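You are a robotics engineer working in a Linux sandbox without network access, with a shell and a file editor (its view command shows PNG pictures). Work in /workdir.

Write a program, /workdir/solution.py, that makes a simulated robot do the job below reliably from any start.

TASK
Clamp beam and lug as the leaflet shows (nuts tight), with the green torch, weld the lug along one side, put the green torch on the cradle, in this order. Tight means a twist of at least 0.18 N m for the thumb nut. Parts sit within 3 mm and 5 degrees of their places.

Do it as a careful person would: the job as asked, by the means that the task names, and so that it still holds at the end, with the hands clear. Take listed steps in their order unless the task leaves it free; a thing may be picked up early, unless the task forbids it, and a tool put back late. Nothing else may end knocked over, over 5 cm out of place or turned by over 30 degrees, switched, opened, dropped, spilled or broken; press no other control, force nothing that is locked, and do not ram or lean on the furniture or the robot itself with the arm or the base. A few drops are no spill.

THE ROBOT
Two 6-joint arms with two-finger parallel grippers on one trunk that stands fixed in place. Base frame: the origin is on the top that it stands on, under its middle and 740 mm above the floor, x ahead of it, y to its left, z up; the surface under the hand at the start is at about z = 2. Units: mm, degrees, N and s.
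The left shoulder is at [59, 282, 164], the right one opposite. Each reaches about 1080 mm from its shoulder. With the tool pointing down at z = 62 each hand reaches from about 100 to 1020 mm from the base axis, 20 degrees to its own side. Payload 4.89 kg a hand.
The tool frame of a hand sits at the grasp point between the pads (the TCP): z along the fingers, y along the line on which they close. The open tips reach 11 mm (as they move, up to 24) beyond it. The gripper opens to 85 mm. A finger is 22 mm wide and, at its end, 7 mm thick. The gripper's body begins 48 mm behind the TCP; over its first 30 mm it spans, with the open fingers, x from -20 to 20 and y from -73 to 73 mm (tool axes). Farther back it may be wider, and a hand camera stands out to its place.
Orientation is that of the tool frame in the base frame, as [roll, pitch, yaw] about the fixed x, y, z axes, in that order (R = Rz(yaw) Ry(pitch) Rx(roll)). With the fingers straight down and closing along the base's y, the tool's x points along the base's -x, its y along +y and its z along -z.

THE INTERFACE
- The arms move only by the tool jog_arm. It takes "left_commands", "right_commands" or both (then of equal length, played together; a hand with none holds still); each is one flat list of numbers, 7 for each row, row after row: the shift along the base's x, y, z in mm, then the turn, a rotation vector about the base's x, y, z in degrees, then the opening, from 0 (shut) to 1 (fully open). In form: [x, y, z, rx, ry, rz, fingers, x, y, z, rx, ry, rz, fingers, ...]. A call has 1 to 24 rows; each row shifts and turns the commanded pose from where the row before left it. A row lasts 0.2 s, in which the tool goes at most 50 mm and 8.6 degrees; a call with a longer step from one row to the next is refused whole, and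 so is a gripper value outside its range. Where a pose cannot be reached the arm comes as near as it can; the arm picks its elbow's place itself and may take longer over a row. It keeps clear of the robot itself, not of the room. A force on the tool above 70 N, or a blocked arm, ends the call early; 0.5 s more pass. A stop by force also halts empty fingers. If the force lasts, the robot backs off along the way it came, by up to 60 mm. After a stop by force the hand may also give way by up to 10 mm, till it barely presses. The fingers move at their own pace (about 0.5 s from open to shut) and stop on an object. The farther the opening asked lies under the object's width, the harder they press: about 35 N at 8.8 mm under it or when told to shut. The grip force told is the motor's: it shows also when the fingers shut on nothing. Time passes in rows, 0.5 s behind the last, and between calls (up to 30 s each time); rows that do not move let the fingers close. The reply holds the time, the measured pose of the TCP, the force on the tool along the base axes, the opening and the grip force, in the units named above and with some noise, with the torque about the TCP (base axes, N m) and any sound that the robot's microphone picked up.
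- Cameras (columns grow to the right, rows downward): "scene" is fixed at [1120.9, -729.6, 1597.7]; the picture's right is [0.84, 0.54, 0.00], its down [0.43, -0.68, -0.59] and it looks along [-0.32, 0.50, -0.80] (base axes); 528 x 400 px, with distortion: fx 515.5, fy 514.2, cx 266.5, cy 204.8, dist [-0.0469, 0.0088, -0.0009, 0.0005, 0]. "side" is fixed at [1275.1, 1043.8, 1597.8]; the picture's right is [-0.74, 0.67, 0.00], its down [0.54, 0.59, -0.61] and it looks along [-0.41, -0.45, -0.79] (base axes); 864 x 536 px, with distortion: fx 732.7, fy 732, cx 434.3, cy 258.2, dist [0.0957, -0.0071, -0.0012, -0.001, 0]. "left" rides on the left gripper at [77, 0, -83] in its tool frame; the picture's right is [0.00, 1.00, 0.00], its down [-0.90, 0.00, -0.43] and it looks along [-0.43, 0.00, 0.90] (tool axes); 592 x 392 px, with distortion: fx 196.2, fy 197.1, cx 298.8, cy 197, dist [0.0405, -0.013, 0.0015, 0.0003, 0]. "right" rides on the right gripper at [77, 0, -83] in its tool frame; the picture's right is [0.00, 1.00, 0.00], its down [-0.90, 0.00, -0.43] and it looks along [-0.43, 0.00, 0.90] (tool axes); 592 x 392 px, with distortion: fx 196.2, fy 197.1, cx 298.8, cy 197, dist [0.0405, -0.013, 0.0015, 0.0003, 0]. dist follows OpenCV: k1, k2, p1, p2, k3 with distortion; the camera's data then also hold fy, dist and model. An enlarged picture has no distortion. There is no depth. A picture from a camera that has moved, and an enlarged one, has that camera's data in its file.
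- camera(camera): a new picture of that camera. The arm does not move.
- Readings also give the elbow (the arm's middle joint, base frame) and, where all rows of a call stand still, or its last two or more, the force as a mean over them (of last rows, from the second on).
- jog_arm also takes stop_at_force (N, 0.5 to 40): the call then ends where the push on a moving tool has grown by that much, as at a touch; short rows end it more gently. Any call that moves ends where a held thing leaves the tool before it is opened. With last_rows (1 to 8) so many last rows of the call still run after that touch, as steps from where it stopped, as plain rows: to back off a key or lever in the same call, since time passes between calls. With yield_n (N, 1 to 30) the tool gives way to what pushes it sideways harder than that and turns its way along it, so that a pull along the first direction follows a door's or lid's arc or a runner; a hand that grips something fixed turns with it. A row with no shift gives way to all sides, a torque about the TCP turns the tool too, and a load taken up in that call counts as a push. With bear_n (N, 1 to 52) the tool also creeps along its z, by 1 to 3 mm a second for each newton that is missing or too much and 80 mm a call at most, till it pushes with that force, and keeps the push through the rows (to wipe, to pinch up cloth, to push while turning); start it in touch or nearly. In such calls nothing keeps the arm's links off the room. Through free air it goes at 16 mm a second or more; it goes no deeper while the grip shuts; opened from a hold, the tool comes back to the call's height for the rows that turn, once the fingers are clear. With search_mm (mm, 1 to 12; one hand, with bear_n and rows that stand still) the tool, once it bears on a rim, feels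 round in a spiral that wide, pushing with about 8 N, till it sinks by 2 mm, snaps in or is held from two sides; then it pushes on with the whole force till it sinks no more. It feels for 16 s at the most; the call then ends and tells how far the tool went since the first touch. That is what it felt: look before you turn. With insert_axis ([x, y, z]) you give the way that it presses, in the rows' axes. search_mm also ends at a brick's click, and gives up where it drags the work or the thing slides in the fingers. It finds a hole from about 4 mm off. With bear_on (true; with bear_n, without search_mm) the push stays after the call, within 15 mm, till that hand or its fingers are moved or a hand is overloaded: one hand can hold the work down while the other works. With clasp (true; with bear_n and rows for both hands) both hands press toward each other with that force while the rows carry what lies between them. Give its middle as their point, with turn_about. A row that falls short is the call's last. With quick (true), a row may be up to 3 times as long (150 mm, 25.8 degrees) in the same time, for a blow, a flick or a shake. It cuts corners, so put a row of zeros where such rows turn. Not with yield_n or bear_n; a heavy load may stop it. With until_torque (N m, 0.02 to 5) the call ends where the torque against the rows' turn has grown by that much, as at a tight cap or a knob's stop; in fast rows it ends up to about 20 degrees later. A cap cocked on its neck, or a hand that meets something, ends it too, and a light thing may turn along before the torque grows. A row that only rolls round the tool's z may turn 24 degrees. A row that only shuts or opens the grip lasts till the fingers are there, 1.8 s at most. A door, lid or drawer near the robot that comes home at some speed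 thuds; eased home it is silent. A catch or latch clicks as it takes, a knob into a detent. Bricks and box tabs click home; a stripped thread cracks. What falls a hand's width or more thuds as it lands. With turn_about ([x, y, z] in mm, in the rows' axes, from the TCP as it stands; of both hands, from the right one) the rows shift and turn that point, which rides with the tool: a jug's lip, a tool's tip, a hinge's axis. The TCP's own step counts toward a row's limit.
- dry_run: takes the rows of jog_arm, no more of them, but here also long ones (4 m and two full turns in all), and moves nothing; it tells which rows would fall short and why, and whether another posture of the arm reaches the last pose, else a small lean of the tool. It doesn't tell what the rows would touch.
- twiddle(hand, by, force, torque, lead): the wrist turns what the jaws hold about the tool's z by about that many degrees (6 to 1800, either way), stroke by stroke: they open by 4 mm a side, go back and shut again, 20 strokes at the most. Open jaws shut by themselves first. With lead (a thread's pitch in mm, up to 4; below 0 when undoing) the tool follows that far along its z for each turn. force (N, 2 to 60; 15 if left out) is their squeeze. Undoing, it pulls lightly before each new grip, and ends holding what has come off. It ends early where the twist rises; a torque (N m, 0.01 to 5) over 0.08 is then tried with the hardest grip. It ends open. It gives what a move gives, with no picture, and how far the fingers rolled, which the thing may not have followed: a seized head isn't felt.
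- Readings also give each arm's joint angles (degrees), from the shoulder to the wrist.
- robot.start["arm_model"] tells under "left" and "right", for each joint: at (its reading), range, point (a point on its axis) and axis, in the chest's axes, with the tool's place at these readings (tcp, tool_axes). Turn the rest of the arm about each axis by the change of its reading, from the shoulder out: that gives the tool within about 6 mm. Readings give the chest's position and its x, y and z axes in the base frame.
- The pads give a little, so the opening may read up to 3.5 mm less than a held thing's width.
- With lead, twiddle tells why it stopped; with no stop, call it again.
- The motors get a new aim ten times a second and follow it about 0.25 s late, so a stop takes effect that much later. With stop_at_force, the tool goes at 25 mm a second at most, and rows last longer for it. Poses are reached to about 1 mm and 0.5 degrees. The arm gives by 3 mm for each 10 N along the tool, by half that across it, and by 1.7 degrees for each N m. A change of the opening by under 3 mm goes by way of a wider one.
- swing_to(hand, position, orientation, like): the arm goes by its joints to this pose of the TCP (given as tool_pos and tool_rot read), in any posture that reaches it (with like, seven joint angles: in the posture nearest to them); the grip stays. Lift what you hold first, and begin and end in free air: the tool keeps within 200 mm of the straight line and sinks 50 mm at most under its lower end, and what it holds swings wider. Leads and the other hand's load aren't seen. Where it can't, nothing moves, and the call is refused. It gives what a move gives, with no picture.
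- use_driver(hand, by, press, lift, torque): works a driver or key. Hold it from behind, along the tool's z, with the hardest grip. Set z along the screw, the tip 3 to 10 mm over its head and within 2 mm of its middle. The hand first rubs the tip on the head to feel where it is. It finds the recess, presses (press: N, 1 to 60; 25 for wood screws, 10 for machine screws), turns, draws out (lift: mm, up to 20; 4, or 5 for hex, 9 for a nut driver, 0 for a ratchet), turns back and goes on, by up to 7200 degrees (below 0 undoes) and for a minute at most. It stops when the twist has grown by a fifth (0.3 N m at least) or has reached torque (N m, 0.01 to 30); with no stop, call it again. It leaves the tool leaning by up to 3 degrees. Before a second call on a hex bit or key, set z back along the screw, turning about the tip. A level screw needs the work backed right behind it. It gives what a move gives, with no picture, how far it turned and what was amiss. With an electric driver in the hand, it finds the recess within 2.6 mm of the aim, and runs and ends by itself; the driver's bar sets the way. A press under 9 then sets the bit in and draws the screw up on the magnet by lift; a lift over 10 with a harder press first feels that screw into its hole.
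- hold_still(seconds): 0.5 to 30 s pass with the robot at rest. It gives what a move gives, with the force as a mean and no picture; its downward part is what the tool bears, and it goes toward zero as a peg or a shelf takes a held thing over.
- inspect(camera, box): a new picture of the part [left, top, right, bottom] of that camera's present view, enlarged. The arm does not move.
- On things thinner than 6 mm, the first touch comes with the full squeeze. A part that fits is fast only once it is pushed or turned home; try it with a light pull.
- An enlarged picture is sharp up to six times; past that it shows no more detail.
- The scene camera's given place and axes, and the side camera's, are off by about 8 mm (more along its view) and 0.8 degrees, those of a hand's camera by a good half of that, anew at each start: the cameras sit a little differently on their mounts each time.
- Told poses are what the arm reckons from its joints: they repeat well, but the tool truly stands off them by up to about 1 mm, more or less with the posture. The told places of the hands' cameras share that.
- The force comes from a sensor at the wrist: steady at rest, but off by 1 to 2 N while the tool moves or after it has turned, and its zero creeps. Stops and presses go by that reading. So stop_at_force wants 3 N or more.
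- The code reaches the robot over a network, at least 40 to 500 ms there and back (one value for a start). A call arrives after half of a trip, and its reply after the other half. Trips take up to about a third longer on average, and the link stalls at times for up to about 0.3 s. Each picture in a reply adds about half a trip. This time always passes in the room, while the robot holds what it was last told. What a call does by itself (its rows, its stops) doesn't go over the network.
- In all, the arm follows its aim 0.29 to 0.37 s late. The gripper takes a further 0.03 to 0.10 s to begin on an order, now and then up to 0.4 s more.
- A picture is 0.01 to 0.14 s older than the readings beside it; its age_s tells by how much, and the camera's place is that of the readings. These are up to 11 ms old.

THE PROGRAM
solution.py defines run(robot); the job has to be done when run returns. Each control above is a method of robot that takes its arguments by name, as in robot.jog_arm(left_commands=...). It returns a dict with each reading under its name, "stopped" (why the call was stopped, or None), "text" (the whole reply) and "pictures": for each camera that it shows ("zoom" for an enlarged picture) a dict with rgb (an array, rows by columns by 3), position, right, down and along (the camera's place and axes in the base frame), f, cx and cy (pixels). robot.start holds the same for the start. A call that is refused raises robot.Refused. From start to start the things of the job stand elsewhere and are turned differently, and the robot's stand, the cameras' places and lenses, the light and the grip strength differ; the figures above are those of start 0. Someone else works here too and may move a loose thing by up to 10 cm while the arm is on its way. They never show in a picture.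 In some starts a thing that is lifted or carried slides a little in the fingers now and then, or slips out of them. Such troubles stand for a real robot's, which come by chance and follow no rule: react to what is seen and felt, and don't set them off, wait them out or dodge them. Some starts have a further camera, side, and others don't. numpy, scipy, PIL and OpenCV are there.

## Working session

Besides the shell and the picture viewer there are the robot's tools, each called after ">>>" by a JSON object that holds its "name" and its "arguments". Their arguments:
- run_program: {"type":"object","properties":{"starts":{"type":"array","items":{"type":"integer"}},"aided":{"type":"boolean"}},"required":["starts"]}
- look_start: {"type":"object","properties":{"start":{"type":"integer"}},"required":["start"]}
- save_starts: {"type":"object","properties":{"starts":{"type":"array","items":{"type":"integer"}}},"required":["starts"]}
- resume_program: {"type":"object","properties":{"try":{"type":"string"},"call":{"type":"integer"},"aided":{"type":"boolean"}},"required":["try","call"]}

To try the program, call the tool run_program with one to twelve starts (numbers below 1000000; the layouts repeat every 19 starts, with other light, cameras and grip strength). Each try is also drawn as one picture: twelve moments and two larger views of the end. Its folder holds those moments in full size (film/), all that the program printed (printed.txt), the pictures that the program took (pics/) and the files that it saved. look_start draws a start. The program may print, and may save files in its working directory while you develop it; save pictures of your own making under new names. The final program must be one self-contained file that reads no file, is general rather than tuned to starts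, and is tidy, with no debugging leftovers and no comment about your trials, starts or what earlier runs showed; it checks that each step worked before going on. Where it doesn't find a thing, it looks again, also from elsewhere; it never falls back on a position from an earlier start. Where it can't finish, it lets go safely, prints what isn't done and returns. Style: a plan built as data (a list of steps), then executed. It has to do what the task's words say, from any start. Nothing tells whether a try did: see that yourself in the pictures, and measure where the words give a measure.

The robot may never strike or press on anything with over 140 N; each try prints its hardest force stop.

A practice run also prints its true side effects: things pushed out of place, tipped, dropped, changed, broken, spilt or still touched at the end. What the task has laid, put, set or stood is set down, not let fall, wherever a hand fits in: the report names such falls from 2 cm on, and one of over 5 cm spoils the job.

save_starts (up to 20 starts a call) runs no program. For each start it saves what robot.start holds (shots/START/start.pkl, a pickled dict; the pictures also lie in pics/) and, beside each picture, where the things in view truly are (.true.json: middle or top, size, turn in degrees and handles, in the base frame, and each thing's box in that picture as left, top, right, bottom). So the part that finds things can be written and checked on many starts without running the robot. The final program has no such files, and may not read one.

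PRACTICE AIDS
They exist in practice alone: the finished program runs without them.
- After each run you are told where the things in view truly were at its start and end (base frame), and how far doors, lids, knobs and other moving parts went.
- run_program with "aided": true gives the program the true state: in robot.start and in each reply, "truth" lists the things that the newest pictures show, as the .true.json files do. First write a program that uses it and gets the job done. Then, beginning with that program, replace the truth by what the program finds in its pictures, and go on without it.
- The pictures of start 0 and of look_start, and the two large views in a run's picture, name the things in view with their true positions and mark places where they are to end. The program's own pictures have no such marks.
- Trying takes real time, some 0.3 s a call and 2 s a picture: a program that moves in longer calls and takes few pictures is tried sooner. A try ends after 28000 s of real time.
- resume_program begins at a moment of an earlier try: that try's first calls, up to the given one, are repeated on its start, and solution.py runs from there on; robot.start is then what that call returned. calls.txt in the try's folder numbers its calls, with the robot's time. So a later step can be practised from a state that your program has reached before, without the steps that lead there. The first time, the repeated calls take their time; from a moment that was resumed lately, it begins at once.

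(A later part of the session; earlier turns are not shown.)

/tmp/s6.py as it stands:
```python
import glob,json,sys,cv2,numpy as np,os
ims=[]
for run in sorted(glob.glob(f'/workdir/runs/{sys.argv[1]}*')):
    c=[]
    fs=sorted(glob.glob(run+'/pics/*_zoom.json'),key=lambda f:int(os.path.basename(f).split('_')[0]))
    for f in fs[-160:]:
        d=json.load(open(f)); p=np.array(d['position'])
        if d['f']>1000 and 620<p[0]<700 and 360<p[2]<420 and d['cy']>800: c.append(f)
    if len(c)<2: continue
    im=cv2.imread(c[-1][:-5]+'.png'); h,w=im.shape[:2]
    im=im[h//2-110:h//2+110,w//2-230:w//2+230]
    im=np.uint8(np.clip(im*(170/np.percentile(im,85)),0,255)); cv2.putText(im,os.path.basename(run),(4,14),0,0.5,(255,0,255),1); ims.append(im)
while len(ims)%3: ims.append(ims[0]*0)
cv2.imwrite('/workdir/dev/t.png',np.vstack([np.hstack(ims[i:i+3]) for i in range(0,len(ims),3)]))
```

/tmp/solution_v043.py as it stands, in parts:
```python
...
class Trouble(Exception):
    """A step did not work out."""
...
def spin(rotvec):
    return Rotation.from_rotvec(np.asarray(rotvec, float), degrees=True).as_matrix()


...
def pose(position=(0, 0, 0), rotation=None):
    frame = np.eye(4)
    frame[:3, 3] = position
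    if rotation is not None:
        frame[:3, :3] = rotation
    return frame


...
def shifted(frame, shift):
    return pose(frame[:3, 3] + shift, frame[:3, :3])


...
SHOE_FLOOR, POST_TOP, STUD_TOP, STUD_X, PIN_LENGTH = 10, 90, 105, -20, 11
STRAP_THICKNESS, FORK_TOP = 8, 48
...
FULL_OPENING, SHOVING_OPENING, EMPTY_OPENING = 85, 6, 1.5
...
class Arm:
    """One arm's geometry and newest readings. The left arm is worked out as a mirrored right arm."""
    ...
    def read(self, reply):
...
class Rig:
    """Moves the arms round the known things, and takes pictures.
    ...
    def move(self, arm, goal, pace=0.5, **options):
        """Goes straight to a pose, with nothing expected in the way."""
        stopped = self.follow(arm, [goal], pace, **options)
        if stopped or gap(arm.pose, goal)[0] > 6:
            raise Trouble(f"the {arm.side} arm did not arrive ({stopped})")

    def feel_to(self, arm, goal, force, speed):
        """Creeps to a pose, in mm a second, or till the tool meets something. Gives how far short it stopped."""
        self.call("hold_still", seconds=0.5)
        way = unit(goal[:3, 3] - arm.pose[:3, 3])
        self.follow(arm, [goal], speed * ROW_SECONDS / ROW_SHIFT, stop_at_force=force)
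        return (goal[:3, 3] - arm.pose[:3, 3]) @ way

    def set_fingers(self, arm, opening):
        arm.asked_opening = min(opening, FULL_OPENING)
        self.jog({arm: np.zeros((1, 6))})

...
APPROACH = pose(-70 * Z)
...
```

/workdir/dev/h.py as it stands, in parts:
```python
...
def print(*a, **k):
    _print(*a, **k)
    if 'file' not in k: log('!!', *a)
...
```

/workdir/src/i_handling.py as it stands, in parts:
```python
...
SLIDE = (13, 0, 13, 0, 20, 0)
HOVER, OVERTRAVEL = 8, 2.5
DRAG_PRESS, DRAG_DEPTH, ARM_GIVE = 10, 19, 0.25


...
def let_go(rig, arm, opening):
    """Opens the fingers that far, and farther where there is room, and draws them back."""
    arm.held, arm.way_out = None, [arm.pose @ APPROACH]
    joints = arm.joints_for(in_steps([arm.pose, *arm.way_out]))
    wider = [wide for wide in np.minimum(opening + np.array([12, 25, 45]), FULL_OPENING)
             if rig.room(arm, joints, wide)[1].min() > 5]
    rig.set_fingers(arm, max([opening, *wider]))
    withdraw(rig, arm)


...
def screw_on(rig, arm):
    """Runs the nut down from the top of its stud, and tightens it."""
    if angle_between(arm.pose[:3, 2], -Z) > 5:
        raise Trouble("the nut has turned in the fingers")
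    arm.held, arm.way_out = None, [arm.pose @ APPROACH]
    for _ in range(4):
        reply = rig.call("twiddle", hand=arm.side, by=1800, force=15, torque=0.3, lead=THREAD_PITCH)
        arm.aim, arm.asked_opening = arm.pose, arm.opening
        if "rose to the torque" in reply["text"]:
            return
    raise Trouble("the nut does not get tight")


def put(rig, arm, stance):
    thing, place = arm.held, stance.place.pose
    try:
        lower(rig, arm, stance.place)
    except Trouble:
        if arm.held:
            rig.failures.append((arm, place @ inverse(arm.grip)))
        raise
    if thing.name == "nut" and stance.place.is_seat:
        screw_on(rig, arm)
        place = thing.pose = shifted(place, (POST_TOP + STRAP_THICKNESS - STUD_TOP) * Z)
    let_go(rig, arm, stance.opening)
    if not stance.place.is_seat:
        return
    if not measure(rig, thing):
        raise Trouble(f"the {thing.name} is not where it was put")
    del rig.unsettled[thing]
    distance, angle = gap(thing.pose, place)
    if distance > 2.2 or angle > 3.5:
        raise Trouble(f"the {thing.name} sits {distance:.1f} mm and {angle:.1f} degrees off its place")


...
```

```bash
cd /workdir; for d in runs/0[34]*_start*; do n=$(grep -c twiddle $d/calls.txt); echo $n; done | sort | uniq -c; grep -l "does not get tight" runs/*/printed.txt; grep -H "did not arrive (None)" runs/0[34]*/printed.txt | cut -c1-150; sed -n 1,54p src/j_weld.py; sed -n 85,144p src/j_weld.py
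```

```text
      5 0
      4 2
     61 4
      4 5
      1 6
      1 8
runs/043_start190/printed.txt
runs/030_start143/printed.txt:set the lug into the forks: the left arm did not arrive (None)
runs/030_start143/printed.txt:set the lug into the forks: the left arm did not arrive (None)
runs/030_start143/printed.txt:set the lug into the forks: the left arm did not arrive (None)
runs/030_start143/printed.txt:set the lug into the forks: the left arm did not arrive (None)
runs/030_start143/printed.txt:set the lug into the forks: the left arm did not arrive (None)
runs/030_start143/printed.txt:set the lug into the forks: the left arm did not arrive (None)
runs/034_start156/printed.txt:set the lug into the forks: the left arm did not arrive (None)
runs/042_start184/printed.txt:put the second strap on its stud: the left arm did not arrive (None)
runs/043_start194/printed.txt:weld the lug along one side: the left arm did not arrive (None)
runs/043_start199/printed.txt:weld the lug along one side: the right arm did not arrive (None)


# ---------------------------------------------------------------- welding, and tidying up

STANDOFF, STAND_BACK, WELD_SPEED, NOZZLE_SAG = 12.5, 40, 5.5, 1.2
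SEAM_END, OVERLAP, BEAD_RIPPLE, NOZZLE_DRIFT = LUG_HALF_LENGTH + 1, 13, 1.2, 2.5
TRIGGER_GRASP = grasps_at((-37, -0.7, 0), Y, 31.5, 9, (30,))[1]
TRIGGER_FREE, TRIGGER_PRESSED = 54, 29
SIGN_TOLERANCE = 25


def seam_frame(rig):
    """The middle of the corner on the lug's far side: x towards the lug, y along the corner, z up."""
    lug = rig.one("lug").pose
    outward = unit(lug[:3, 1] * [1, 1, 0] * np.sign(lug[0, 1]))
    return pose(np.append(lug[:2, 3], BEAM_TOP) + LUG_HALF_THICKNESS * outward,
                np.column_stack([-outward, np.cross(outward, Z), Z]))


def torch_at_seam(rig, along, standoff):
    """The torch's pose with its nozzle aimed at 45 degrees into the corner."""
    return seam_frame(rig) @ pose(along * Y + NOZZLE_SAG * Z - NOZZLE_END - standoff * NOZZLE_WAY)


def bare_places(rig):
    """The places along the corner that show no bead. A bead is rippled, where the bare corner is smooth."""
    arm, seam = rig.arms["left"], seam_frame(rig)
    lookout = shifted(torch_at_seam(rig, 60, 25), 60 * Z) @ pose(rotation=spin(6 * Y))
    rig.travel(arm, arm.joints_for(lookout @ inverse(arm.grip))[0])
    measure_grip(rig, arm)
    view = rig.look(arm.side, seam[:3, 3], 40)
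    places = np.arange(-30, 31, 5)
    patch = grid((-1.5, -2.5), (1.5, 2.5), 0.25) @ [X + Z, Y] + 2.2 * (Z - X)
    ripples = {}
    for place in places:
        points = apply(seam, patch + place * Y)
        if view.shows(points.reshape(-1, 3), rig.things).all():
            tone = cv2.remap(view.tone, np.float32(view.project(points)[0]), None, cv2.INTER_LINEAR).mean(2)
            ripples[place] = np.std(tone - ndimage.gaussian_filter1d(tone, 4, axis=1)) - view.grain
    if len(ripples) < len(places) - 3:
        raise Trouble("the corner to be welded cannot be seen")
    return places[np.interp(places, list(ripples), list(ripples.values())) < BEAD_RIPPLE]


def take_torch(rig):
    """Takes the torch by the back of its handle; one that has fallen over goes back to its cradle first."""
    arm, torch, grasp = rig.arms["left"], rig.one("torch"), KINDS["torch"].grasps[0]
    check_bench(rig)
    for _ in range(2):
        stance = best_stance(rig, arm, torch, Place(torch.pose, KINDS["torch"].seat.lead_in), grasp)
        if stance.place:
            return take(rig, arm, torch, grasp, stance)
        fit_part(rig, "torch")
        rig.fitted.remove(torch)
        helper.way_out = [shifted(helper.pose, 50 * Z)]
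    withdraw(rig, helper)
    aimed = apply(torch.pose, NOZZLE_END)
    measure_grip(rig, holder)
    drift = np.linalg.norm(apply(torch.pose, NOZZLE_END) - aimed)
    rig.park(helper)
    rig.move(holder, torch_at_seam(rig, end, STAND_BACK) @ inverse(holder.grip), 0.2)
    return drift


def weld(rig):
    """Welds what is bare of the corner, till the bead is seen to run from end to end."""
    take_torch(rig)
    for _ in range(3):
        bare = bare_places(rig)
        if not len(bare):
            return
        begin, end = max(bare[0] - OVERLAP, -SEAM_END), min(bare[-1] + OVERLAP, SEAM_END)
        if lay_bead(rig, begin, end) > NOZZLE_DRIFT:
            lay_bead(rig, begin, end)
    raise DeadEnd("the bead does not run from end to end")


def hang_up_torch(rig):
    arm = rig.arms["left"]
    if arm.held:
        put(rig, arm, replace(arm.held_from, place=free_seats(rig, "torch")[0]))
    else:
        check_bench(rig)
        if max(gap(rig.one("torch").pose, rig.homes["torch"])) > 4:
            fit_part(rig, "torch")


def pushing_way(sign, home, height, lean):
    """Tool poses that set the open finger tips on a sign's face, slide it nearly home, and leave it."""
    face = sign.solid.points[sign.solid.points[:, 2] > height - 4, 0].max()
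    touch = station((face, 0, height), 0, lean * Y) @ pose([-11, 0, -tip_reach(FULL_OPENING)])
    return [sign.pose @ pose([12, 0, 100]) @ touch, sign.pose @ pose(12 * X) @ touch, sign.pose @ touch,
            home @ pose(10 * X) @ touch, home @ pose(25 * X) @ touch, home @ pose([25, 0, 100]) @ touch]


def push_back(rig, sign):
    ways = [(arm, pushing_way(sign, rig.homes[sign.name], height, lean))
            for arm in rig.arms.values() for height, lean in ((22, 30), (40, 32), (60, 36), (65, 30))]
    costs = [way_cost(rig, arm, sign, frames, FULL_OPENING) for arm, frames in ways]
    if min(costs) == np.inf:
        raise Trouble(f"no hand can reach the {sign.name}")
    push(rig, *ways[np.argmin(costs)], FULL_OPENING)


def restore_signs(rig):
    """The left shoulder shoves the card when the arm reaches far to the left."""
    for _ in range(3):
        check_signs(rig)
        shoved = [thing for thing in rig.things
                  if thing.name in SIGNS and gap(thing.pose, rig.homes[thing.name])[0] > SIGN_TOLERANCE]
        if not shoved:
            return
        push_back(rig, shoved[0])
    raise Trouble(f"the {shoved[0].name} does not go back to its place")
```

```bash
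cd /workdir; cat > solution.py <<'E'
def run(robot):
    s = robot.start
    hand = min(("left", "right"), key=lambda h: s[h + "_tool_pos"][2])
    def show(r):
        print(r.get("stopped"), "|", " ".join(l for l in r["text"].splitlines() if not l.startswith(("chest", "left" if hand == "right" else "right")) and "joint" not in l and "elbow" not in l))
    show(s)
    for _ in range(2):
        r = robot.twiddle(hand=hand, by=1800, force=15, torque=0.3, lead=PITCH)
        show(r)
    o = r[hand + "_opening"] / 85
    show(robot.jog_arm(**{hand + "_commands": [0, 0, 2, 0, 0, 0, o, 0, 0, 0, 0, 0, 0, o]}))
    for _ in range(2):
        show(robot.twiddle(hand=hand, by=1800, force=15, torque=0.3, lead=PITCH))
E
grep -h "THREAD_PITCH" src/b_models.py src/a_geometry.py src/h_grasps.py; python - <<'E'
import importlib.util
sp=importlib.util.spec_from_file_location('s','/tmp/solution_v043.py'); 
import sys
m=importlib.util.module_from_spec(sp); sys.modules['s']=m; sp.loader.exec_module(m)
open('/workdir/solution.py','a').write(f"\nPITCH = {m.THREAD_PITCH}\n")
E
tail -2 solution.py
```

```text
NUT_HEIGHT, THREAD_PITCH = 17, 1.25

PITCH = 1.25
```

>>> {"name": "resume_program", "arguments": {"try": "043_start190", "call": 589}}

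```text
start 190: the program ran to its end; ended at 1108 s after 5 calls; force stops 0; side effects: lw card was pushed out of place; picture: runs/044_start190/film.png
truly, at the start (base frame, mm): beam shoe middle [377.0, 31.0, 30.0], turned -69.0 degrees; forked strap middle [589.0, -181.0, 30.0], turned 104.0 degrees; beam shoe middle [649.0, 154.0, 30.0], turned -83.0 degrees; forked strap middle [667.0, -41.0, 30.0], turned 172.0 degrees; narrow beam middle [673.0, 254.0, 40.0], turned 107.0 degrees; lifting lug middle [390.0, 510.0, 49.0], turned 90.0 degrees; thumb nut middle [655.0, 498.0, 9.0], turned -53.0 degrees; thumb nut middle [572.0, 469.0, 9.0], turned 76.0 degrees; green torch middle [553.0, 582.0, 63.0], turned 115.0 degrees; cradle top [553.0, 582.0, 69.0], turned 115.0 degrees; weld card middle [191.0, 330.0, 84.0], turned 90.0 degrees; leaflet middle [214.0, -113.0, 133.0], turned 87.0 degrees
truly, at the end (base frame, mm): beam shoe middle [490.0, 144.0, 89.0], turned -91.0 degrees; forked strap middle [491.0, 171.0, 151.0], turned -91.0 degrees; beam shoe middle [490.0, 356.0, 89.0], turned 90.0 degrees; forked strap middle [490.0, 329.0, 151.0], turned 91.0 degrees; narrow beam middle [490.0, 250.0, 92.0], turned 90.0 degrees; lifting lug middle [390.0, 510.0, 49.0], turned 90.0 degrees; thumb nut middle [490.0, 130.0, 149.0], turned -51.0 degrees; thumb nut middle [490.0, 370.0, 149.0], turned -42.0 degrees; green torch middle [553.0, 582.0, 63.0], turned 115.0 degrees; cradle top [553.0, 582.0, 69.0], turned 115.0 degrees; green torch trigger middle [551.0, 602.0, 85.0], slid to -0.0 (shut 0.0, open 5.0); weld card middle [243.0, 338.0, 84.0], turned 101.0 degrees; leaflet middle [214.0, -113.0, 133.0], turned 87.0 degrees
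truly, parts that move: green torch trigger slides from 0 (shut) to 5 (open) mm: -0 at the start, -0 to -0 on the way, -0 at the end; bench welder switch turns from 0 (shut) to 90 (open) degrees: 90 at the start, 90 to 90 on the way, 90 at the end
the grip shut on nothing | clock: 1098.1 left_tool_pos: [492.3, 370.6, 181.2] left_tool_rot: [-177.2, -1.5, 117.8] left_contact_force: [0.3, 0.8, -0.7] left_mean force: [0.53, 1.3, 0.57] left_wrist_torque: [-0.14, -0.01, -0.08] left_opening: 0.0 left_grasp_force: 21.5 fingers rolled: 656.0 strokes: 5 stopped: the grip shut on nothing
the jaws are shut, and hold nothing | clock: 1100.4 left_tool_pos: [492.3, 370.6, 181.2] left_tool_rot: [-177.2, -1.5, 117.8] left_contact_force: [0.2, 0.8, -0.8] left_mean force: [0.19, 0.85, -0.61] left_wrist_torque: [-0.14, 0.01, -0.07] left_opening: 0.0 left_grasp_force: 22.2 fingers rolled: 0.0 strokes: 0 stopped: the jaws are shut, and hold nothing
the jaws are shut, and hold nothing | clock: 1102.6 left_tool_pos: [492.3, 370.6, 181.2] left_tool_rot: [-177.2, -1.5, 117.8] left_contact_force: [0.2, 1.1, -0.7] left_mean force: [0.29, 1.01, -0.5] left_wrist_torque: [-0.18, 0.0, -0.08] left_opening: 0.0 left_grasp_force: 21.9 fingers rolled: 0.0 strokes: 0 stopped: the jaws are shut, and hold nothing
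None | clock: 1103.8 left_tool_pos: [492.3, 370.5, 183.2] left_tool_rot: [-177.2, -1.5, 117.8] left_contact_force: [0.9, 0.8, -1.1] left_wrist_torque: [-0.13, 0.11, -0.09] left_opening: 0.0 left_grasp_force: 22.0
the jaws are shut, and hold nothing | clock: 1106.0 left_tool_pos: [492.3, 370.5, 183.1] left_tool_rot: [-177.2, -1.5, 117.8] left_contact_force: [0.7, 0.6, -1.0] left_mean force: [0.99, 0.63, -1.12] left_wrist_torque: [-0.11, 0.08, -0.09] left_opening: 0.0 left_grasp_force: 21.9 fingers rolled: 0.0 strokes: 0 stopped: the jaws are shut, and hold nothing
the jaws are shut, and hold nothing | clock: 1108.3 left_tool_pos: [492.3, 370.5, 183.1] left_tool_rot: [-177.2, -1.5, 117.8] left_contact_force: [1.2, 0.9, -1.2] left_mean force: [1.14, 0.67, -1.16] left_wrist_torque: [-0.16, 0.15, -0.09] left_opening: 0.0 left_grasp_force: 21.3 fingers rolled: 0.0 strokes: 0 stopped: the jaws are shut, and hold nothing
```

```bash
cd /workdir; cp solution.py /tmp/diag190.py; cp /tmp/solution_v043.py solution.py
```

```text
(no output)
```

```bash
cd /workdir; sed -n 1,75p src/f_rig.py; grep -n '"nut"' src/h_grasps.py src/b_models.py; grep -n "def tip_reach" -A5 src/*.py; grep -n "def grasps_at" -A10 src/*.py; grep -n "STUD_TOP" src/b_models.py
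```

```text
# ---------------------------------------------------------------- the robot, and what it knows of the bench

ROW_SHIFT, ROW_TURN, ROW_SECONDS, ROWS_IN_CALL = 45, 7.5, 0.2, 24
BENCH_RIM, CARRYING_LANE, CARRYING_HEIGHT = 690, (400, 590), 50
WELDER_MARGIN = 25


def calls_along(frames, pace):
    """Cuts a way into calls that start and end gently. Each is a list of shifts and turns."""
    lengths = [max(gap(a, b) / np.array([ROW_SHIFT, ROW_TURN])) / pace + 1e-9 for a, b in zip(frames, frames[1:])]
    marks = np.cumsum([0, *lengths])
    calls = int(np.ceil(marks[-1] / (ROWS_IN_CALL - 2)))
    count = int(np.ceil(marks[-1] / calls)) + 2
    speeds = np.tile([min(k + 1, count - k, 3) for k in range(count)], calls)
    places = np.interp(np.cumsum([0, *speeds]) / speeds.sum() * marks[-1], marks, np.arange(len(marks)))
    before = np.minimum(places.astype(int), len(frames) - 2)
    stops = [blend(frames[k], frames[k + 1], place - k) for k, place in zip(before, places)]
    rows = [[*(b[:3, 3] - a[:3, 3]), *spin_of(b[:3, :3] @ a[:3, :3].T)] for a, b in zip(stops, stops[1:])]
    return [rows[k:k + count] for k in range(0, len(rows), count)]


def strides(a, b):
    """How far apart two postures are, in steps that move the arm by about a finger's width."""
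    return np.max(np.abs(b - a) / [1, 1, 1.5, 3, 3, 6], axis=-1)


def filled_in(postures):
    legs = [np.linspace(a, b, int(strides(a, b)) + 2)[1:] for a, b in zip(postures, postures[1:])]
    return np.vstack([postures[0], *legs])


def winding_way(start, goal, clear):
    """Grows clear branches from both ends till two of them meet, and cuts the corners that can be cut."""
    rng = np.random.default_rng(0)
    trees = [[start]], [[goal]]
    for k in range(1500):
        own, other = trees[k % 2], trees[1 - k % 2]
        target = start + rng.uniform(size=6) * (goal - start) + rng.normal(size=6) * [8, 15, 20, 25, 25, 20]
        branch = min(own, key=lambda postures: strides(postures[-1], target))
        tip = branch[-1] + (target - branch[-1]) * min(1, rng.choice([2, 5, 12, 30]) / strides(branch[-1], target))
        if clear([branch[-1], tip]):
            own.append([*branch, tip])
            meeting = min(other, key=lambda postures: strides(postures[-1], tip))
            if clear([tip, meeting[-1]]):
                ahead, way = (own[-1] + meeting[::-1])[::-1 if k % 2 else 1], [start]
                while len(ahead) > 1:
                    ahead = ahead[next((n for n in range(len(ahead) - 1, 1, -1) if clear([way[-1], ahead[n]])), 1):]
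                    way.append(ahead[0])
                return way
    return None


def fall_hazard(arm, postures):
    """Grows with how long the held thing is carried, how high, and how far from the middle lane of the bench."""
    frames = arm.posture(filled_in(postures))[0] @ arm.grip
    corners = frames[:, :3, :3] @ arm.held.solid.corners.T + frames[:, :3, 3:]
    ahead, heights = corners[:, 0].mean(1), corners[:, 2].min(1)
    peril = np.maximum(heights, CARRYING_HEIGHT) + np.abs(ahead - np.clip(ahead, *CARRYING_LANE))
    shifts = np.linalg.norm(np.diff(frames[:, :3, 3], axis=0), axis=1)
    turns = np.linalg.norm(spin_of(frames[1:, :3, :3] @ frames[:-1, :3, :3].transpose(0, 2, 1)), axis=1)
    return np.hypot(shifts / ROW_SHIFT, turns / ROW_TURN) @ (peril[1:] * peril[:-1])


def low_way(arm, way, clear):
    """Bends a way down and in from the rim, bit by bit, so that the held thing has nowhere far to fall."""
    rng = np.random.default_rng(0)
    way = [way[0], *np.vstack([np.linspace(a, b, 2 + 8 // len(way))[1:] for a, b in zip(way, way[1:])])]
    for reach in np.geomspace(50, 3, 800):
        k = rng.integers(1, len(way) - 1)
        straightened = way[k] + rng.uniform() * ((way[k - 1] + way[k + 1]) / 2 - way[k])
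        frame, nudge = arm.posture(straightened)[0][0], reach * rng.normal(size=4)
        bend = arm.joints_for(pose(frame[:3, 3] + nudge[:3], spin(nudge[3] / 2 * Z) @ frame[:3, :3]))[0]
        legs = [way[k - 1], bend, way[k + 1]]
src/h_grasps.py:115:    "nut": Kind(
src/h_grasps.py:236:        if thing.name == "nut" and place.is_seat:
src/e_arm.py:12:def tip_reach(opening):
src/e_arm.py-13-    """How far the finger tips stand out beyond the TCP."""
src/e_arm.py-14-    return np.sqrt(57.15 ** 2 - (opening / 2 - 4.9) ** 2) - 32
src/e_arm.py-15-
src/e_arm.py-16-
src/e_arm.py-17-def hand_balls(opening):
src/h_grasps.py:46:def grasps_at(point, closing, width, depth, leans, cost=0.0, precise=False, pointing=-Z):
src/h_grasps.py-47-    """Grasps with the tips so deep past a point, leaning about the closing line, with the camera on either side."""
src/h_grasps.py-48-    grasps = []
src/h_grasps.py-49-    for lean, side in itertools.product(leans, (closing, -closing)):
src/h_grasps.py-50-        along = spin(lean * closing) @ pointing
src/h_grasps.py-51-        axes = np.column_stack([np.cross(side, along), side, along])
src/h_grasps.py-52-        grasps.append(Grasp(pose(point + (depth - tip_reach(width)) * along, axes), width, cost, precise))
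src/h_grasps.py-53-    return grasps
src/h_grasps.py-54-
src/h_grasps.py-55-
src/h_grasps.py-56-def either_way(*leans):
6:SHOE_FLOOR, POST_TOP, STUD_TOP, STUD_X, PIN_LENGTH = 10, 90, 105, -20, 11
43:              turned(STUD_X * X, [(POST_TOP - 1, 4), (STUD_TOP - 1, 4), (STUD_TOP, 3)])], spacing=3)
```

```bash
cd /workdir; sed -n 113,124p src/h_grasps.py; sed -n 232,241p src/h_grasps.py; sed -n '/^class Rig/,/def look/p' src/f_rig.py; grep -n "EMPTY_OPENING" src/*.py | head -3; grep -n "NUT =\|NUT_" src/b_models.py
```

```text
        stops_at(BESIDE_PLATE, STRAP, ((1.7, 0, -10), (0.8, 10, 0.6), (0.8, -10, 0.6), STRAP_BACK)),
        tips_from=(STRAP_BACK,)),
    "nut": Kind(
        grasps_at((0, 0, 10.5), Y, 29, 6, (0,), 0, True)[:1]
        + grasps_at((0, 0, 20), Y, 29, 14, (15, 25, 35), 0.5)
        + grasps_at((0, 0, 18.5), Y, 29, 11.3, (45,), 0.5)
        + grasps_at((0, 0, 13), Y, 29, 5, (25, 35), 2.5)
        + grasps_at((0, 0, 14), Y, 29, 6.5, (45,), 2)
        + grasps_at((0, 0, 10.5), Y, 29, 5, (70, 90, 110, 180), 0.5)
        + grasps_at((0, 0, 2.5), Y, 29, 7, (135,), 0.5)
        + grasps_at((0, 0, -3), Y, 29, 14, (155,), 0.5)
        + grasps_at((0, 0, 17), Y, 29, 5, (65, 85), 2)
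            lifts.append(10 * Z - 50 * unit(tool[:3, 2] * [1, 1, 0.2]))
        going_out = [way_cost(rig, arm, thing, [shifted(tool, share * lift) for share in (0, 0.3, 0.6, 1)],
                              grasp.width, held) + 3 * k for k, lift in enumerate(lifts)]
        cost = lean_cost(tool) + max(min(going_in), min(going_out)) + failure_cost(rig, arm, tool)
        if thing.name == "nut" and place.is_seat:
            cost += hiding_cost(rig, tool)
        if cost < best.cost:
            best = Stance(cost, replace(place, pose=place.pose @ turn), openings[np.argmin(going_in)],
                          lifts[np.argmin(going_out)])
    return best
class Rig:
    """Moves the arms round the known things, and takes pictures.

    unsettled maps each thing that is not known to be at rest to the trail of points along which it last went.
    """

    def __init__(self, robot):
        self.robot = robot
        self.arms = {side: Arm(side, robot.start) for side in ("left", "right")}
        self.finders = {camera: View(camera, picture, []) for camera, picture in robot.start["pictures"].items()}
        self.eyes = {side: inverse(arm.pose) @ self.finders[side].told for side, arm in self.arms.items()}
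        self.mounts = {camera: np.eye(4) for camera in self.finders}
        self.things = []
        self.fitted = []
        self.unsettled = {}
        self.failures = []
        self.homes = {}

    def other(self, arm):
        return self.arms["left" if arm.side == "right" else "right"]

    def all_but(self, *things):
        return [thing for thing in self.things if thing not in things]

    def one(self, name):
        return next(thing for thing in self.things if thing.name == name)

    def call(self, control, **arguments):
        reply = getattr(self.robot, control)(**arguments)
        for arm in self.arms.values():
            arm.read(reply)
            if arm.held:
                arm.held.pose = arm.pose @ arm.grip
        return reply

    # ------------------------------------------------------------ pictures

    def robot_balls(self):
        return np.vstack([arm.balls()[0] for arm in self.arms.values()])

    def finder(self, camera):
        """The camera's whole field as it stands now, without a new picture."""
        view = self.finders[camera]
        if camera in self.arms:
            view.told = self.arms[camera].pose @ self.eyes[camera]
        view.robot_balls = self.robot_balls()
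        return view.mounted(self.mounts[camera])

    def look(self, camera, point=None, radius=0):
src/e_arm.py:5:FULL_OPENING, SHOVING_OPENING, EMPTY_OPENING = 85, 6, 1.5
src/f_rig.py:222:        if arm.opening > EMPTY_OPENING:
8:NUT_HEIGHT, THREAD_PITCH = 17, 1.25
50:NUT = Solid([turned(0 * Z, [(4, 14.2), (NUT_HEIGHT, 14.2)]), turned(0 * Z, [(0, 8), (5, 8)])],
51:            [(NUT_HEIGHT * Z, 4.8, Z), (0 * Z, 4.8, -Z)] * 2, spacing=3)
```

```bash
cd /workdir; python - <<'E'
def sub(f,a,b):
    s=open(f).read(); assert s.count(a)==1,(f,a); open(f,'w').write(s.replace(a,b))
f='src/i_handling.py'
sub(f,'HOVER, OVERTRAVEL = 8, 2.5\n','HOVER, OVERTRAVEL = 8, 2.5\nNUT_TRAVEL = STUD_TOP - POST_TOP - STRAP_THICKNESS\n')
sub(f,'''"""Runs the nut down from the top of its stud, and tightens it."""''','''"""Runs the nut down from the top of its stud, and tightens it. Fingers that come off it are set round it anew."""''')
sub(f,'''    arm.held, arm.way_out = None, [arm.pose @ APPROACH]
    for _ in range(4):
''','''    top, opening = arm.pose, arm.held_width + 12
    arm.held, arm.way_out = None, [top @ APPROACH]
    for _ in range(6):
''')
sub(f,'''            return
    raise Trouble("the nut does not get tight")''','''            return
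        if arm.opening < EMPTY_OPENING:
            rig.set_fingers(arm, opening)
            rig.move(arm, shifted(top, 5 * Z))
            rig.feel_to(arm, shifted(top, (1 - NUT_TRAVEL) * Z), 5, 8)
    raise Trouble("the nut does not get tight")''')
sub(f,'shifted(place, (POST_TOP + STRAP_THICKNESS - STUD_TOP) * Z)','shifted(place, -NUT_TRAVEL * Z)')
E
python dev/build.py; awk 'length>120' solution.py; python -m py_compile solution.py && echo ok; diff /tmp/solution_v043.py solution.py; cp solution.py /tmp/solution_v045.py
P=$(ls /workdir/shots/*/start.pkl | head -1); cat >> solution.py <<E


def run(robot):
    import pickle
    start = dict(robot.start)
    if "arm_model" not in start:
        start["arm_model"] = pickle.load(open("$P", "rb"))["arm_model"]
    rig = Rig.__new__(Rig)
    rig.robot, rig.arms, rig.unsettled = robot, {side: Arm(side, start) for side in ("left", "right")}, {}
    arm = rig.arms["left"]
    plain = rig.call
    def call(control, **arguments):
        r = plain(control, **arguments)
        print(control, r["stopped"], r["left_tool_pos"], r["left_tool_rot"], r["left_opening"], r["left_contact_force"], r["text"].splitlines()[-3:] if control == "twiddle" else "")
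        return r
    rig.call = call
    arm.pose = pose([490, 370, 169.3 + NUT_TRAVEL], spin(140 * Z) @ spin(180 * X))
    arm.held_width = 27
    screw_on(rig, arm)
    print("tight", NUT_TRAVEL)
E
```

```text
2200 lines
ok
1759a1760
> NUT_TRAVEL = STUD_TOP - POST_TOP - STRAP_THICKNESS
1892c1893
<     """Runs the nut down from the top of its stud, and tightens it."""
---
>     """Runs the nut down from the top of its stud, and tightens it. Fingers that come off it are set round it anew."""
1895,1896c1896,1898
<     arm.held, arm.way_out = None, [arm.pose @ APPROACH]
<     for _ in range(4):
---
>     top, opening = arm.pose, arm.held_width + 12
>     arm.held, arm.way_out = None, [top @ APPROACH]
>     for _ in range(6):
1900a1903,1906
>         if arm.opening < EMPTY_OPENING:
>             rig.set_fingers(arm, opening)
>             rig.move(arm, shifted(top, 5 * Z))
>             rig.feel_to(arm, shifted(top, (1 - NUT_TRAVEL) * Z), 5, 8)
1914c1920
<         place = thing.pose = shifted(place, (POST_TOP + STRAP_THICKNESS - STUD_TOP) * Z)
---
>         place = thing.pose = shifted(place, -NUT_TRAVEL * Z)
```

>>> {"name": "resume_program", "arguments": {"try": "043_start190", "call": 589}}

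```text
start 190: the program ran to its end; ended at 1120 s after 6 calls; force stops 0; side effects: lw card was pushed out of place; picture: runs/045_start190/film.png
truly, at the start (base frame, mm): beam shoe middle [377.0, 31.0, 30.0], turned -69.0 degrees; forked strap middle [589.0, -181.0, 30.0], turned 104.0 degrees; beam shoe middle [649.0, 154.0, 30.0], turned -83.0 degrees; forked strap middle [667.0, -41.0, 30.0], turned 172.0 degrees; narrow beam middle [673.0, 254.0, 40.0], turned 107.0 degrees; lifting lug middle [390.0, 510.0, 49.0], turned 90.0 degrees; thumb nut middle [655.0, 498.0, 9.0], turned -53.0 degrees; thumb nut middle [572.0, 469.0, 9.0], turned 76.0 degrees; green torch middle [553.0, 582.0, 63.0], turned 115.0 degrees; cradle top [553.0, 582.0, 69.0], turned 115.0 degrees; weld card middle [191.0, 330.0, 84.0], turned 90.0 degrees; leaflet middle [214.0, -113.0, 133.0], turned 87.0 degrees
truly, at the end (base frame, mm): beam shoe middle [490.0, 144.0, 89.0], turned -91.0 degrees; forked strap middle [491.0, 171.0, 151.0], turned -91.0 degrees; beam shoe middle [490.0, 356.0, 89.0], turned 89.0 degrees; forked strap middle [490.0, 329.0, 151.0], turned 90.0 degrees; narrow beam middle [490.0, 250.0, 92.0], turned 90.0 degrees; lifting lug middle [390.0, 510.0, 49.0], turned 90.0 degrees; thumb nut middle [490.0, 130.0, 149.0], turned -51.0 degrees; thumb nut middle [490.0, 370.0, 149.0], turned -44.0 degrees; green torch middle [553.0, 582.0, 63.0], turned 115.0 degrees; cradle top [553.0, 582.0, 69.0], turned 115.0 degrees; weld card middle [243.0, 338.0, 84.0], turned 101.0 degrees; leaflet middle [214.0, -113.0, 133.0], turned 87.0 degrees
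twiddle the jaws are shut, and hold nothing [492.3, 370.6, 181.2] [-177.2, -1.5, 117.8] 0.0 [0.0, 0.7, -0.5] ['fingers rolled: 0.0', 'strokes: 0', 'stopped: the jaws are shut, and hold nothing']
jog_arm None [492.3, 370.6, 181.1] [-177.2, -1.5, 117.8] 38.9 [1.0, 1.0, -0.8] 
jog_arm None [490.5, 370.4, 181.1] [179.7, -0.1, 140.0] 38.9 [0.6, 0.8, -0.4] 
hold_still None [490.5, 370.3, 181.0] [179.7, -0.1, 140.0] 38.9 [0.6, 0.2, -0.9] 
jog_arm None [490.0, 370.0, 170.2] [179.7, -0.1, 140.0] 38.9 [-0.1, 0.8, 0.5] 
twiddle the twist at the wrist rose to the torque asked for [490.0, 370.2, 170.1] [-180.0, -0.1, 119.6] 43.7 [-0.2, 1.0, 0.7] ['fingers rolled: 20.0', 'strokes: 2', 'stopped: the twist at the wrist rose to the torque asked for']
tight 7
```

```bash
cd /workdir; cp /tmp/solution_v045.py solution.py; tail -12 solution.py; ls -l --time-style=full-iso runs/043_start*/film.png | awk '{print $7,$9}'; nproc
```

```text
            print(f"{step.title}: {trouble}")
            troubles.append(trouble)
    return False


def run(robot):
    rig, not_done = Rig(robot), []
    for step in PLAN:
        if (not_done and not step.tidies_up) or not carry_out(rig, step):
            not_done.append(step.title)
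    if not_done:
        print("Not done: " + "; ".join(not_done))
00:00:00.000000000 runs/043_start190/film.png
00:00:00.000000000 runs/043_start191/film.png
00:00:00.000000000 runs/043_start192/film.png
00:00:00.000000000 runs/043_start193/film.png
00:00:00.000000000 runs/043_start194/film.png
00:00:00.000000000 runs/043_start195/film.png
00:00:00.000000000 runs/043_start196/film.png
00:00:00.000000000 runs/043_start198/film.png
00:00:00.000000000 runs/043_start199/film.png
00:00:00.000000000 runs/043_start200/film.png
00:00:00.000000000 runs/043_start201/film.png
00:00:00.000000000 runs/043_start202/film.png
2
```

>>> {"name": "run_program", "arguments": {"starts": [203,204,205,206]}}

```text
start 203: the program ran to its end; ended at 1200 s after 710 calls; force stops 0; side effects: none; picture: runs/046_start203/film.png
truly, at the start (base frame, mm): beam shoe middle [731.0, -278.0, 30.0], turned 146.0 degrees; forked strap middle [686.0, -132.0, 24.0], turned -88.0 degrees; beam shoe middle [703.0, 12.0, 30.0], turned 118.0 degrees; forked strap middle [404.0, -115.0, 24.0], turned 122.0 degrees; narrow beam middle [679.0, 244.0, 40.0], turned -77.0 degrees; lifting lug middle [390.0, 460.0, 49.0], turned 90.0 degrees; thumb nut middle [627.0, 399.0, 9.0], turned -77.0 degrees; thumb nut middle [381.0, 581.0, 9.0], turned -38.0 degrees; green torch middle [553.0, 532.0, 63.0], turned 115.0 degrees; cradle top [553.0, 532.0, 69.0], turned 115.0 degrees; green torch trigger middle [551.0, 552.0, 85.0], slid to -0.0 (shut 0.0, open 5.0); leaflet middle [210.0, -99.0, 133.0], turned 82.0 degrees
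truly, at the end (base frame, mm): beam shoe middle [490.0, 306.0, 89.0], turned 90.0 degrees; forked strap middle [490.0, 121.0, 151.0], turned -91.0 degrees; beam shoe middle [490.0, 94.0, 89.0], turned -91.0 degrees; forked strap middle [490.0, 279.0, 151.0], turned 91.0 degrees; narrow beam middle [490.0, 200.0, 92.0], turned -90.0 degrees; lifting lug middle [491.0, 200.0, 173.0], turned -91.0 degrees; thumb nut middle [490.0, 80.0, 149.0], turned -67.0 degrees; thumb nut middle [490.0, 320.0, 149.0], turned 47.0 degrees; green torch middle [554.0, 532.0, 63.0], turned 115.0 degrees; cradle top [553.0, 532.0, 69.0], turned 115.0 degrees; weld card middle [200.0, 281.0, 84.0], turned 90.0 degrees; leaflet middle [210.0, -99.0, 133.0], turned 82.0 degrees
truly, parts that move: green torch trigger slides from 0 (shut) to 5 (open) mm: -0 at the start, -0 to 5 on the way, -0 at the end; bench welder switch turns from 0 (shut) to 90 (open) degrees: 90 at the start, 90 to 90 on the way, 90 at the end
stand the first shoe in its ringed holes: the shoe slipped out of the fingers
stand the second shoe in its ringed holes: the shoe slipped out of the fingers

start 204: the program ran to its end; ended at 984 s after 514 calls; force stops 0; side effects: none; picture: runs/046_start204/film.png
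truly, at the start (base frame, mm): beam shoe middle [692.0, -17.0, 59.0], turned 107.0 degrees; forked strap middle [388.0, -17.0, 24.0], turned 113.0 degrees; beam shoe middle [673.0, -78.0, 41.0], turned 153.0 degrees; forked strap middle [528.0, -27.0, 47.0], turned -9.0 degrees; narrow beam middle [657.0, 252.0, 40.0], turned 98.0 degrees; lifting lug middle [390.0, 510.0, 49.0], turned 90.0 degrees; thumb nut middle [657.0, 105.0, 9.0], turned 157.0 degrees; thumb nut middle [617.0, 464.0, 9.0], turned -177.0 degrees; green torch middle [553.0, 582.0, 63.0], turned 115.0 degrees; cradle top [553.0, 582.0, 69.0], turned 115.0 degrees; green torch trigger middle [551.0, 602.0, 85.0], slid to -0.0 (shut 0.0, open 5.0); leaflet middle [208.0, -101.0, 133.0], turned 88.0 degrees
truly, at the end (base frame, mm): beam shoe middle [490.0, 144.0, 89.0], turned -91.0 degrees; forked strap middle [490.0, 329.0, 151.0], turned 90.0 degrees; beam shoe middle [490.0, 356.0, 89.0], turned 90.0 degrees; forked strap middle [490.0, 171.0, 151.0], turned -91.0 degrees; narrow beam middle [490.0, 250.0, 92.0], turned 90.0 degrees; lifting lug middle [490.0, 251.0, 173.0], turned -90.0 degrees; thumb nut middle [490.0, 130.0, 149.0], turned -167.0 degrees; thumb nut middle [490.0, 370.0, 149.0], turned -81.0 degrees; green torch middle [552.0, 583.0, 63.0], turned 115.0 degrees; cradle top [553.0, 582.0, 69.0], turned 115.0 degrees; leaflet middle [208.0, -101.0, 133.0], turned 88.0 degrees; weld card middle [201.0, 335.0, 84.0], turned 90.0 degrees
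truly, parts that move: green torch trigger slides from 0 (shut) to 5 (open) mm: -0 at the start, -0 to 5 on the way, -0 at the end; bench welder switch turns from 0 (shut) to 90 (open) degrees: 90 at the start, 90 to 90 on the way, 90 at the end

start 205: the program ran to its end; ended at 1151 s after 598 calls; force stops 0; side effects: none; picture: runs/046_start205/film.png
truly, at the start (base frame, mm): beam shoe middle [615.0, -190.0, 59.0], turned 131.0 degrees; forked strap middle [535.0, -44.0, 47.0], turned 90.0 degrees; beam shoe middle [640.0, 121.0, 30.0], turned -73.0 degrees; forked strap middle [387.0, -138.0, 17.0], turned 134.0 degrees; narrow beam middle [673.0, 266.0, 40.0], turned 102.0 degrees; lifting lug middle [390.0, 510.0, 49.0], turned 90.0 degrees; thumb nut middle [690.0, 457.0, 9.0], turned 83.0 degrees; thumb nut middle [584.0, 476.0, 9.0], turned 85.0 degrees; green torch middle [553.0, 582.0, 63.0], turned 115.0 degrees; cradle top [553.0, 582.0, 69.0], turned 115.0 degrees; leaflet middle [191.0, -100.0, 133.0], turned 91.0 degrees; green torch trigger middle [551.0, 602.0, 85.0], slid to -0.0 (shut 0.0, open 5.0)
truly, at the end (base frame, mm): beam shoe middle [490.0, 144.0, 89.0], turned -91.0 degrees; forked strap middle [490.0, 329.0, 151.0], turned 90.0 degrees; beam shoe middle [490.0, 356.0, 89.0], turned 89.0 degrees; forked strap middle [490.0, 171.0, 151.0], turned -91.0 degrees; narrow beam middle [490.0, 250.0, 92.0], turned 90.0 degrees; lifting lug middle [491.0, 250.0, 173.0], turned -90.0 degrees; thumb nut middle [490.0, 130.0, 149.0], turned 103.0 degrees; thumb nut middle [490.0, 370.0, 149.0], turned -179.0 degrees; green torch middle [553.0, 582.0, 63.0], turned 115.0 degrees; cradle top [553.0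, 582.0, 69.0], turned 115.0 degrees; weld card middle [200.0, 333.0, 84.0], turned 90.0 degrees; leaflet middle [191.0, -100.0, 133.0], turned 91.0 degrees
truly, parts that move: green torch trigger slides from 0 (shut) to 5 (open) mm: -0 at the start, -0 to 5 on the way, -0 at the end; bench welder switch turns from 0 (shut) to 90 (open) degrees: 90 at the start, 90 to 90 on the way, 90 at the end

start 206: the program ran to its end; ended at 992 s after 535 calls; force stops 0; side effects: none; picture: runs/046_start206/film.png
truly, at the start (base frame, mm): beam shoe middle [678.0, -107.0, 59.0], turned 170.0 degrees; forked strap middle [370.0, -31.0, 24.0], turned 42.0 degrees; beam shoe middle [641.0, -176.0, 44.0], turned 66.0 degrees; forked strap middle [353.0, 181.0, 24.0], turned -116.0 degrees; narrow beam middle [684.0, 160.0, 40.0], turned 103.0 degrees; lifting lug middle [390.0, 510.0, 49.0], turned 90.0 degrees; thumb nut middle [653.0, 463.0, 9.0], turned 138.0 degrees; thumb nut middle [638.0, 381.0, 9.0], turned 12.0 degrees; green torch middle [553.0, 582.0, 63.0], turned 115.0 degrees; cradle top [553.0, 582.0, 69.0], turned 115.0 degrees; weld card middle [191.0, 330.0, 84.0], turned 90.0 degrees; leaflet middle [190.0, -93.0, 133.0], turned 90.0 degrees
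truly, at the end (base frame, mm): beam shoe middle [490.0, 144.0, 89.0], turned -91.0 degrees; forked strap middle [490.0, 329.0, 151.0], turned 90.0 degrees; beam shoe middle [490.0, 356.0, 89.0], turned 90.0 degrees; forked strap middle [490.0, 171.0, 151.0], turned -90.0 degrees; narrow beam middle [489.0, 251.0, 92.0], turned 90.0 degrees; lifting lug middle [490.0, 250.0, 173.0], turned -90.0 degrees; thumb nut middle [490.0, 370.0, 149.0], turned -121.0 degrees; thumb nut middle [490.0, 130.0, 149.0], turned 39.0 degrees; green torch middle [553.0, 583.0, 63.0], turned 115.0 degrees; cradle top [553.0, 582.0, 69.0], turned 115.0 degrees; weld card middle [199.0, 335.0, 84.0], turned 90.0 degrees; leaflet middle [190.0, -93.0, 133.0], turned 90.0 degrees
truly, parts that move: green torch trigger slides from 0 (shut) to 5 (open) mm: -0 at the start, -0 to 5 on the way, -0 at the end; bench welder switch turns from 0 (shut) to 90 (open) degrees: 90 at the start, 90 to 90 on the way, 90 at the end
screw the second nut tight: the nut slipped out of the fingers
```

```bash
cd /workdir; python /tmp/s6.py 046; cmp solution.py runs/046_start203/solution.py && echo same; grep -n -i "open(\|pickle\|truth\|imwrite\|debug\|print(" solution.py; head -24 solution.py; python - <<'E'
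from PIL import Image
ims=[Image.open(f'/workdir/runs/043_start{s}/film.png').convert('RGB') for s in (194,199)]
w=1000
ims=[i.resize((w,int(i.height*w/i.width))) for i in ims]
o=Image.new('RGB',(2*w,ims[0].height))
for k,i in enumerate(ims): o.paste(i,(k*w,0))
o.save('/workdir/dev/t2.png')
E
```

```text
same
2188:            print(f"{step.title}: {trouble}")
2199:        print("Not done: " + "; ".join(not_done))
import itertools
from dataclasses import dataclass, replace

import cv2
import numpy as np
from scipy import fft, ndimage
from scipy.spatial import ConvexHull
from scipy.spatial.transform import Rotation

# ---------------------------------------------------------------- poses (mm, degrees)

X, Y, Z = np.eye(3)


class Trouble(Exception):
    """A step did not work out."""


class DeadEnd(Trouble):
    """A step did not work out, and there is little hope in trying it again."""


def unit(v):
    v = np.asarray(v, float)
```

View /workdir/dev/t.png

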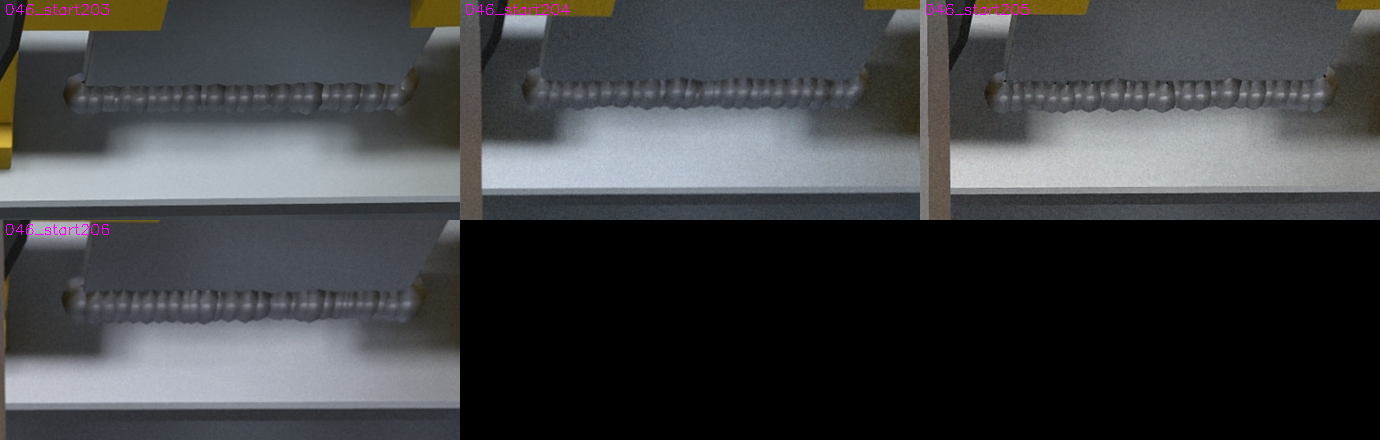

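View /workdir/dev/t2.png

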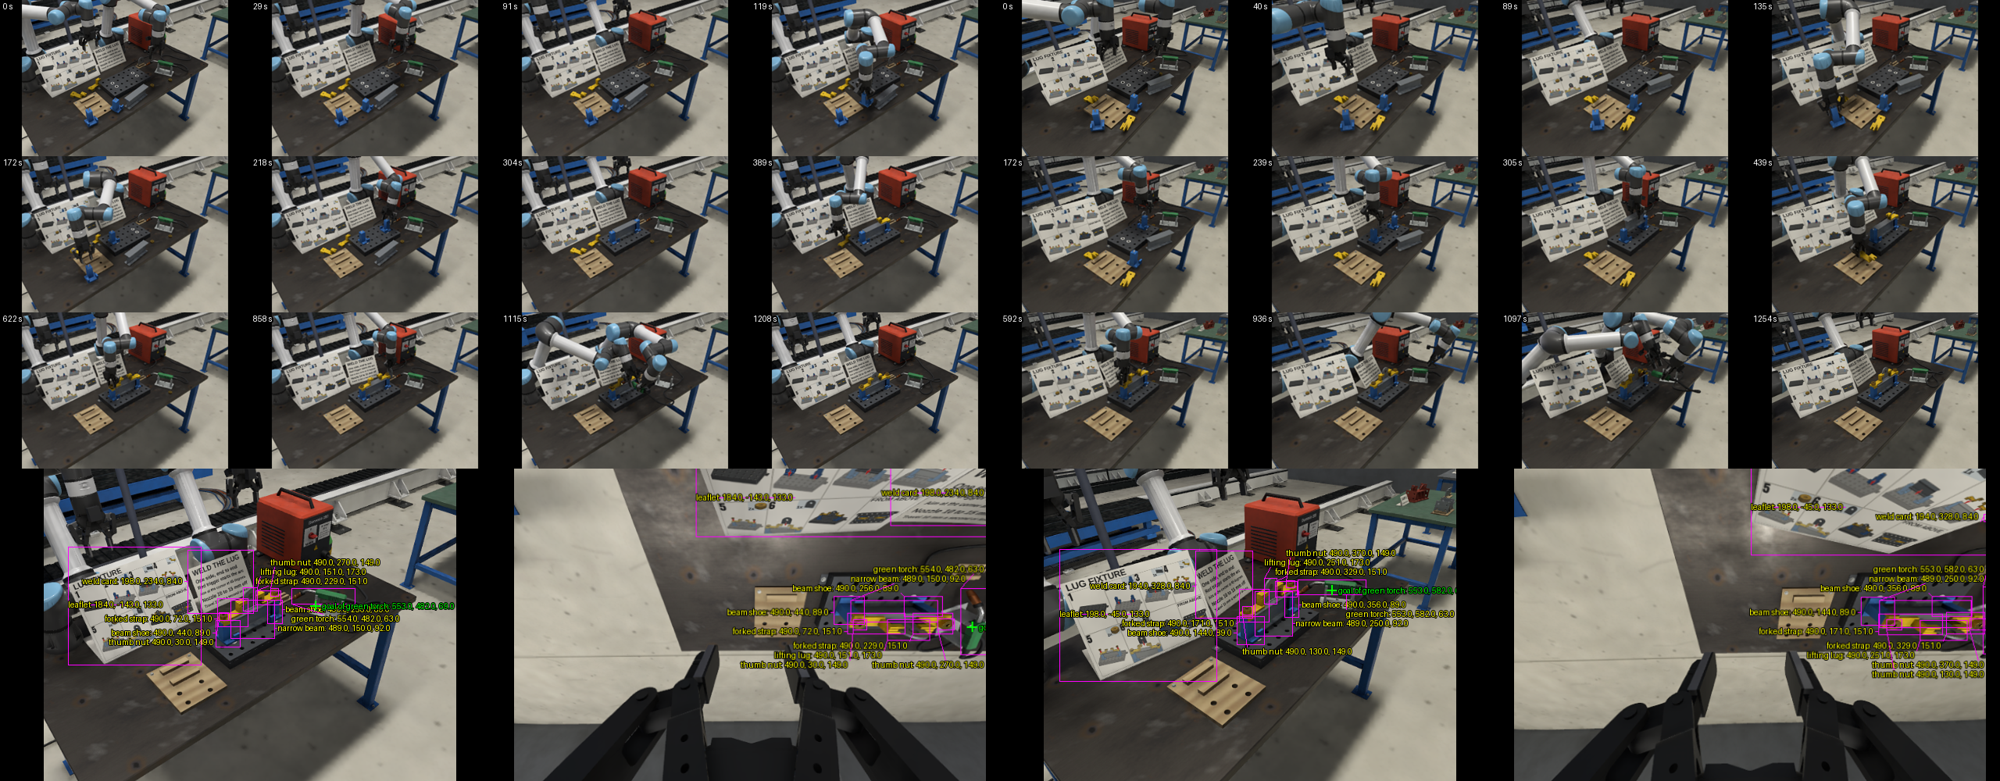

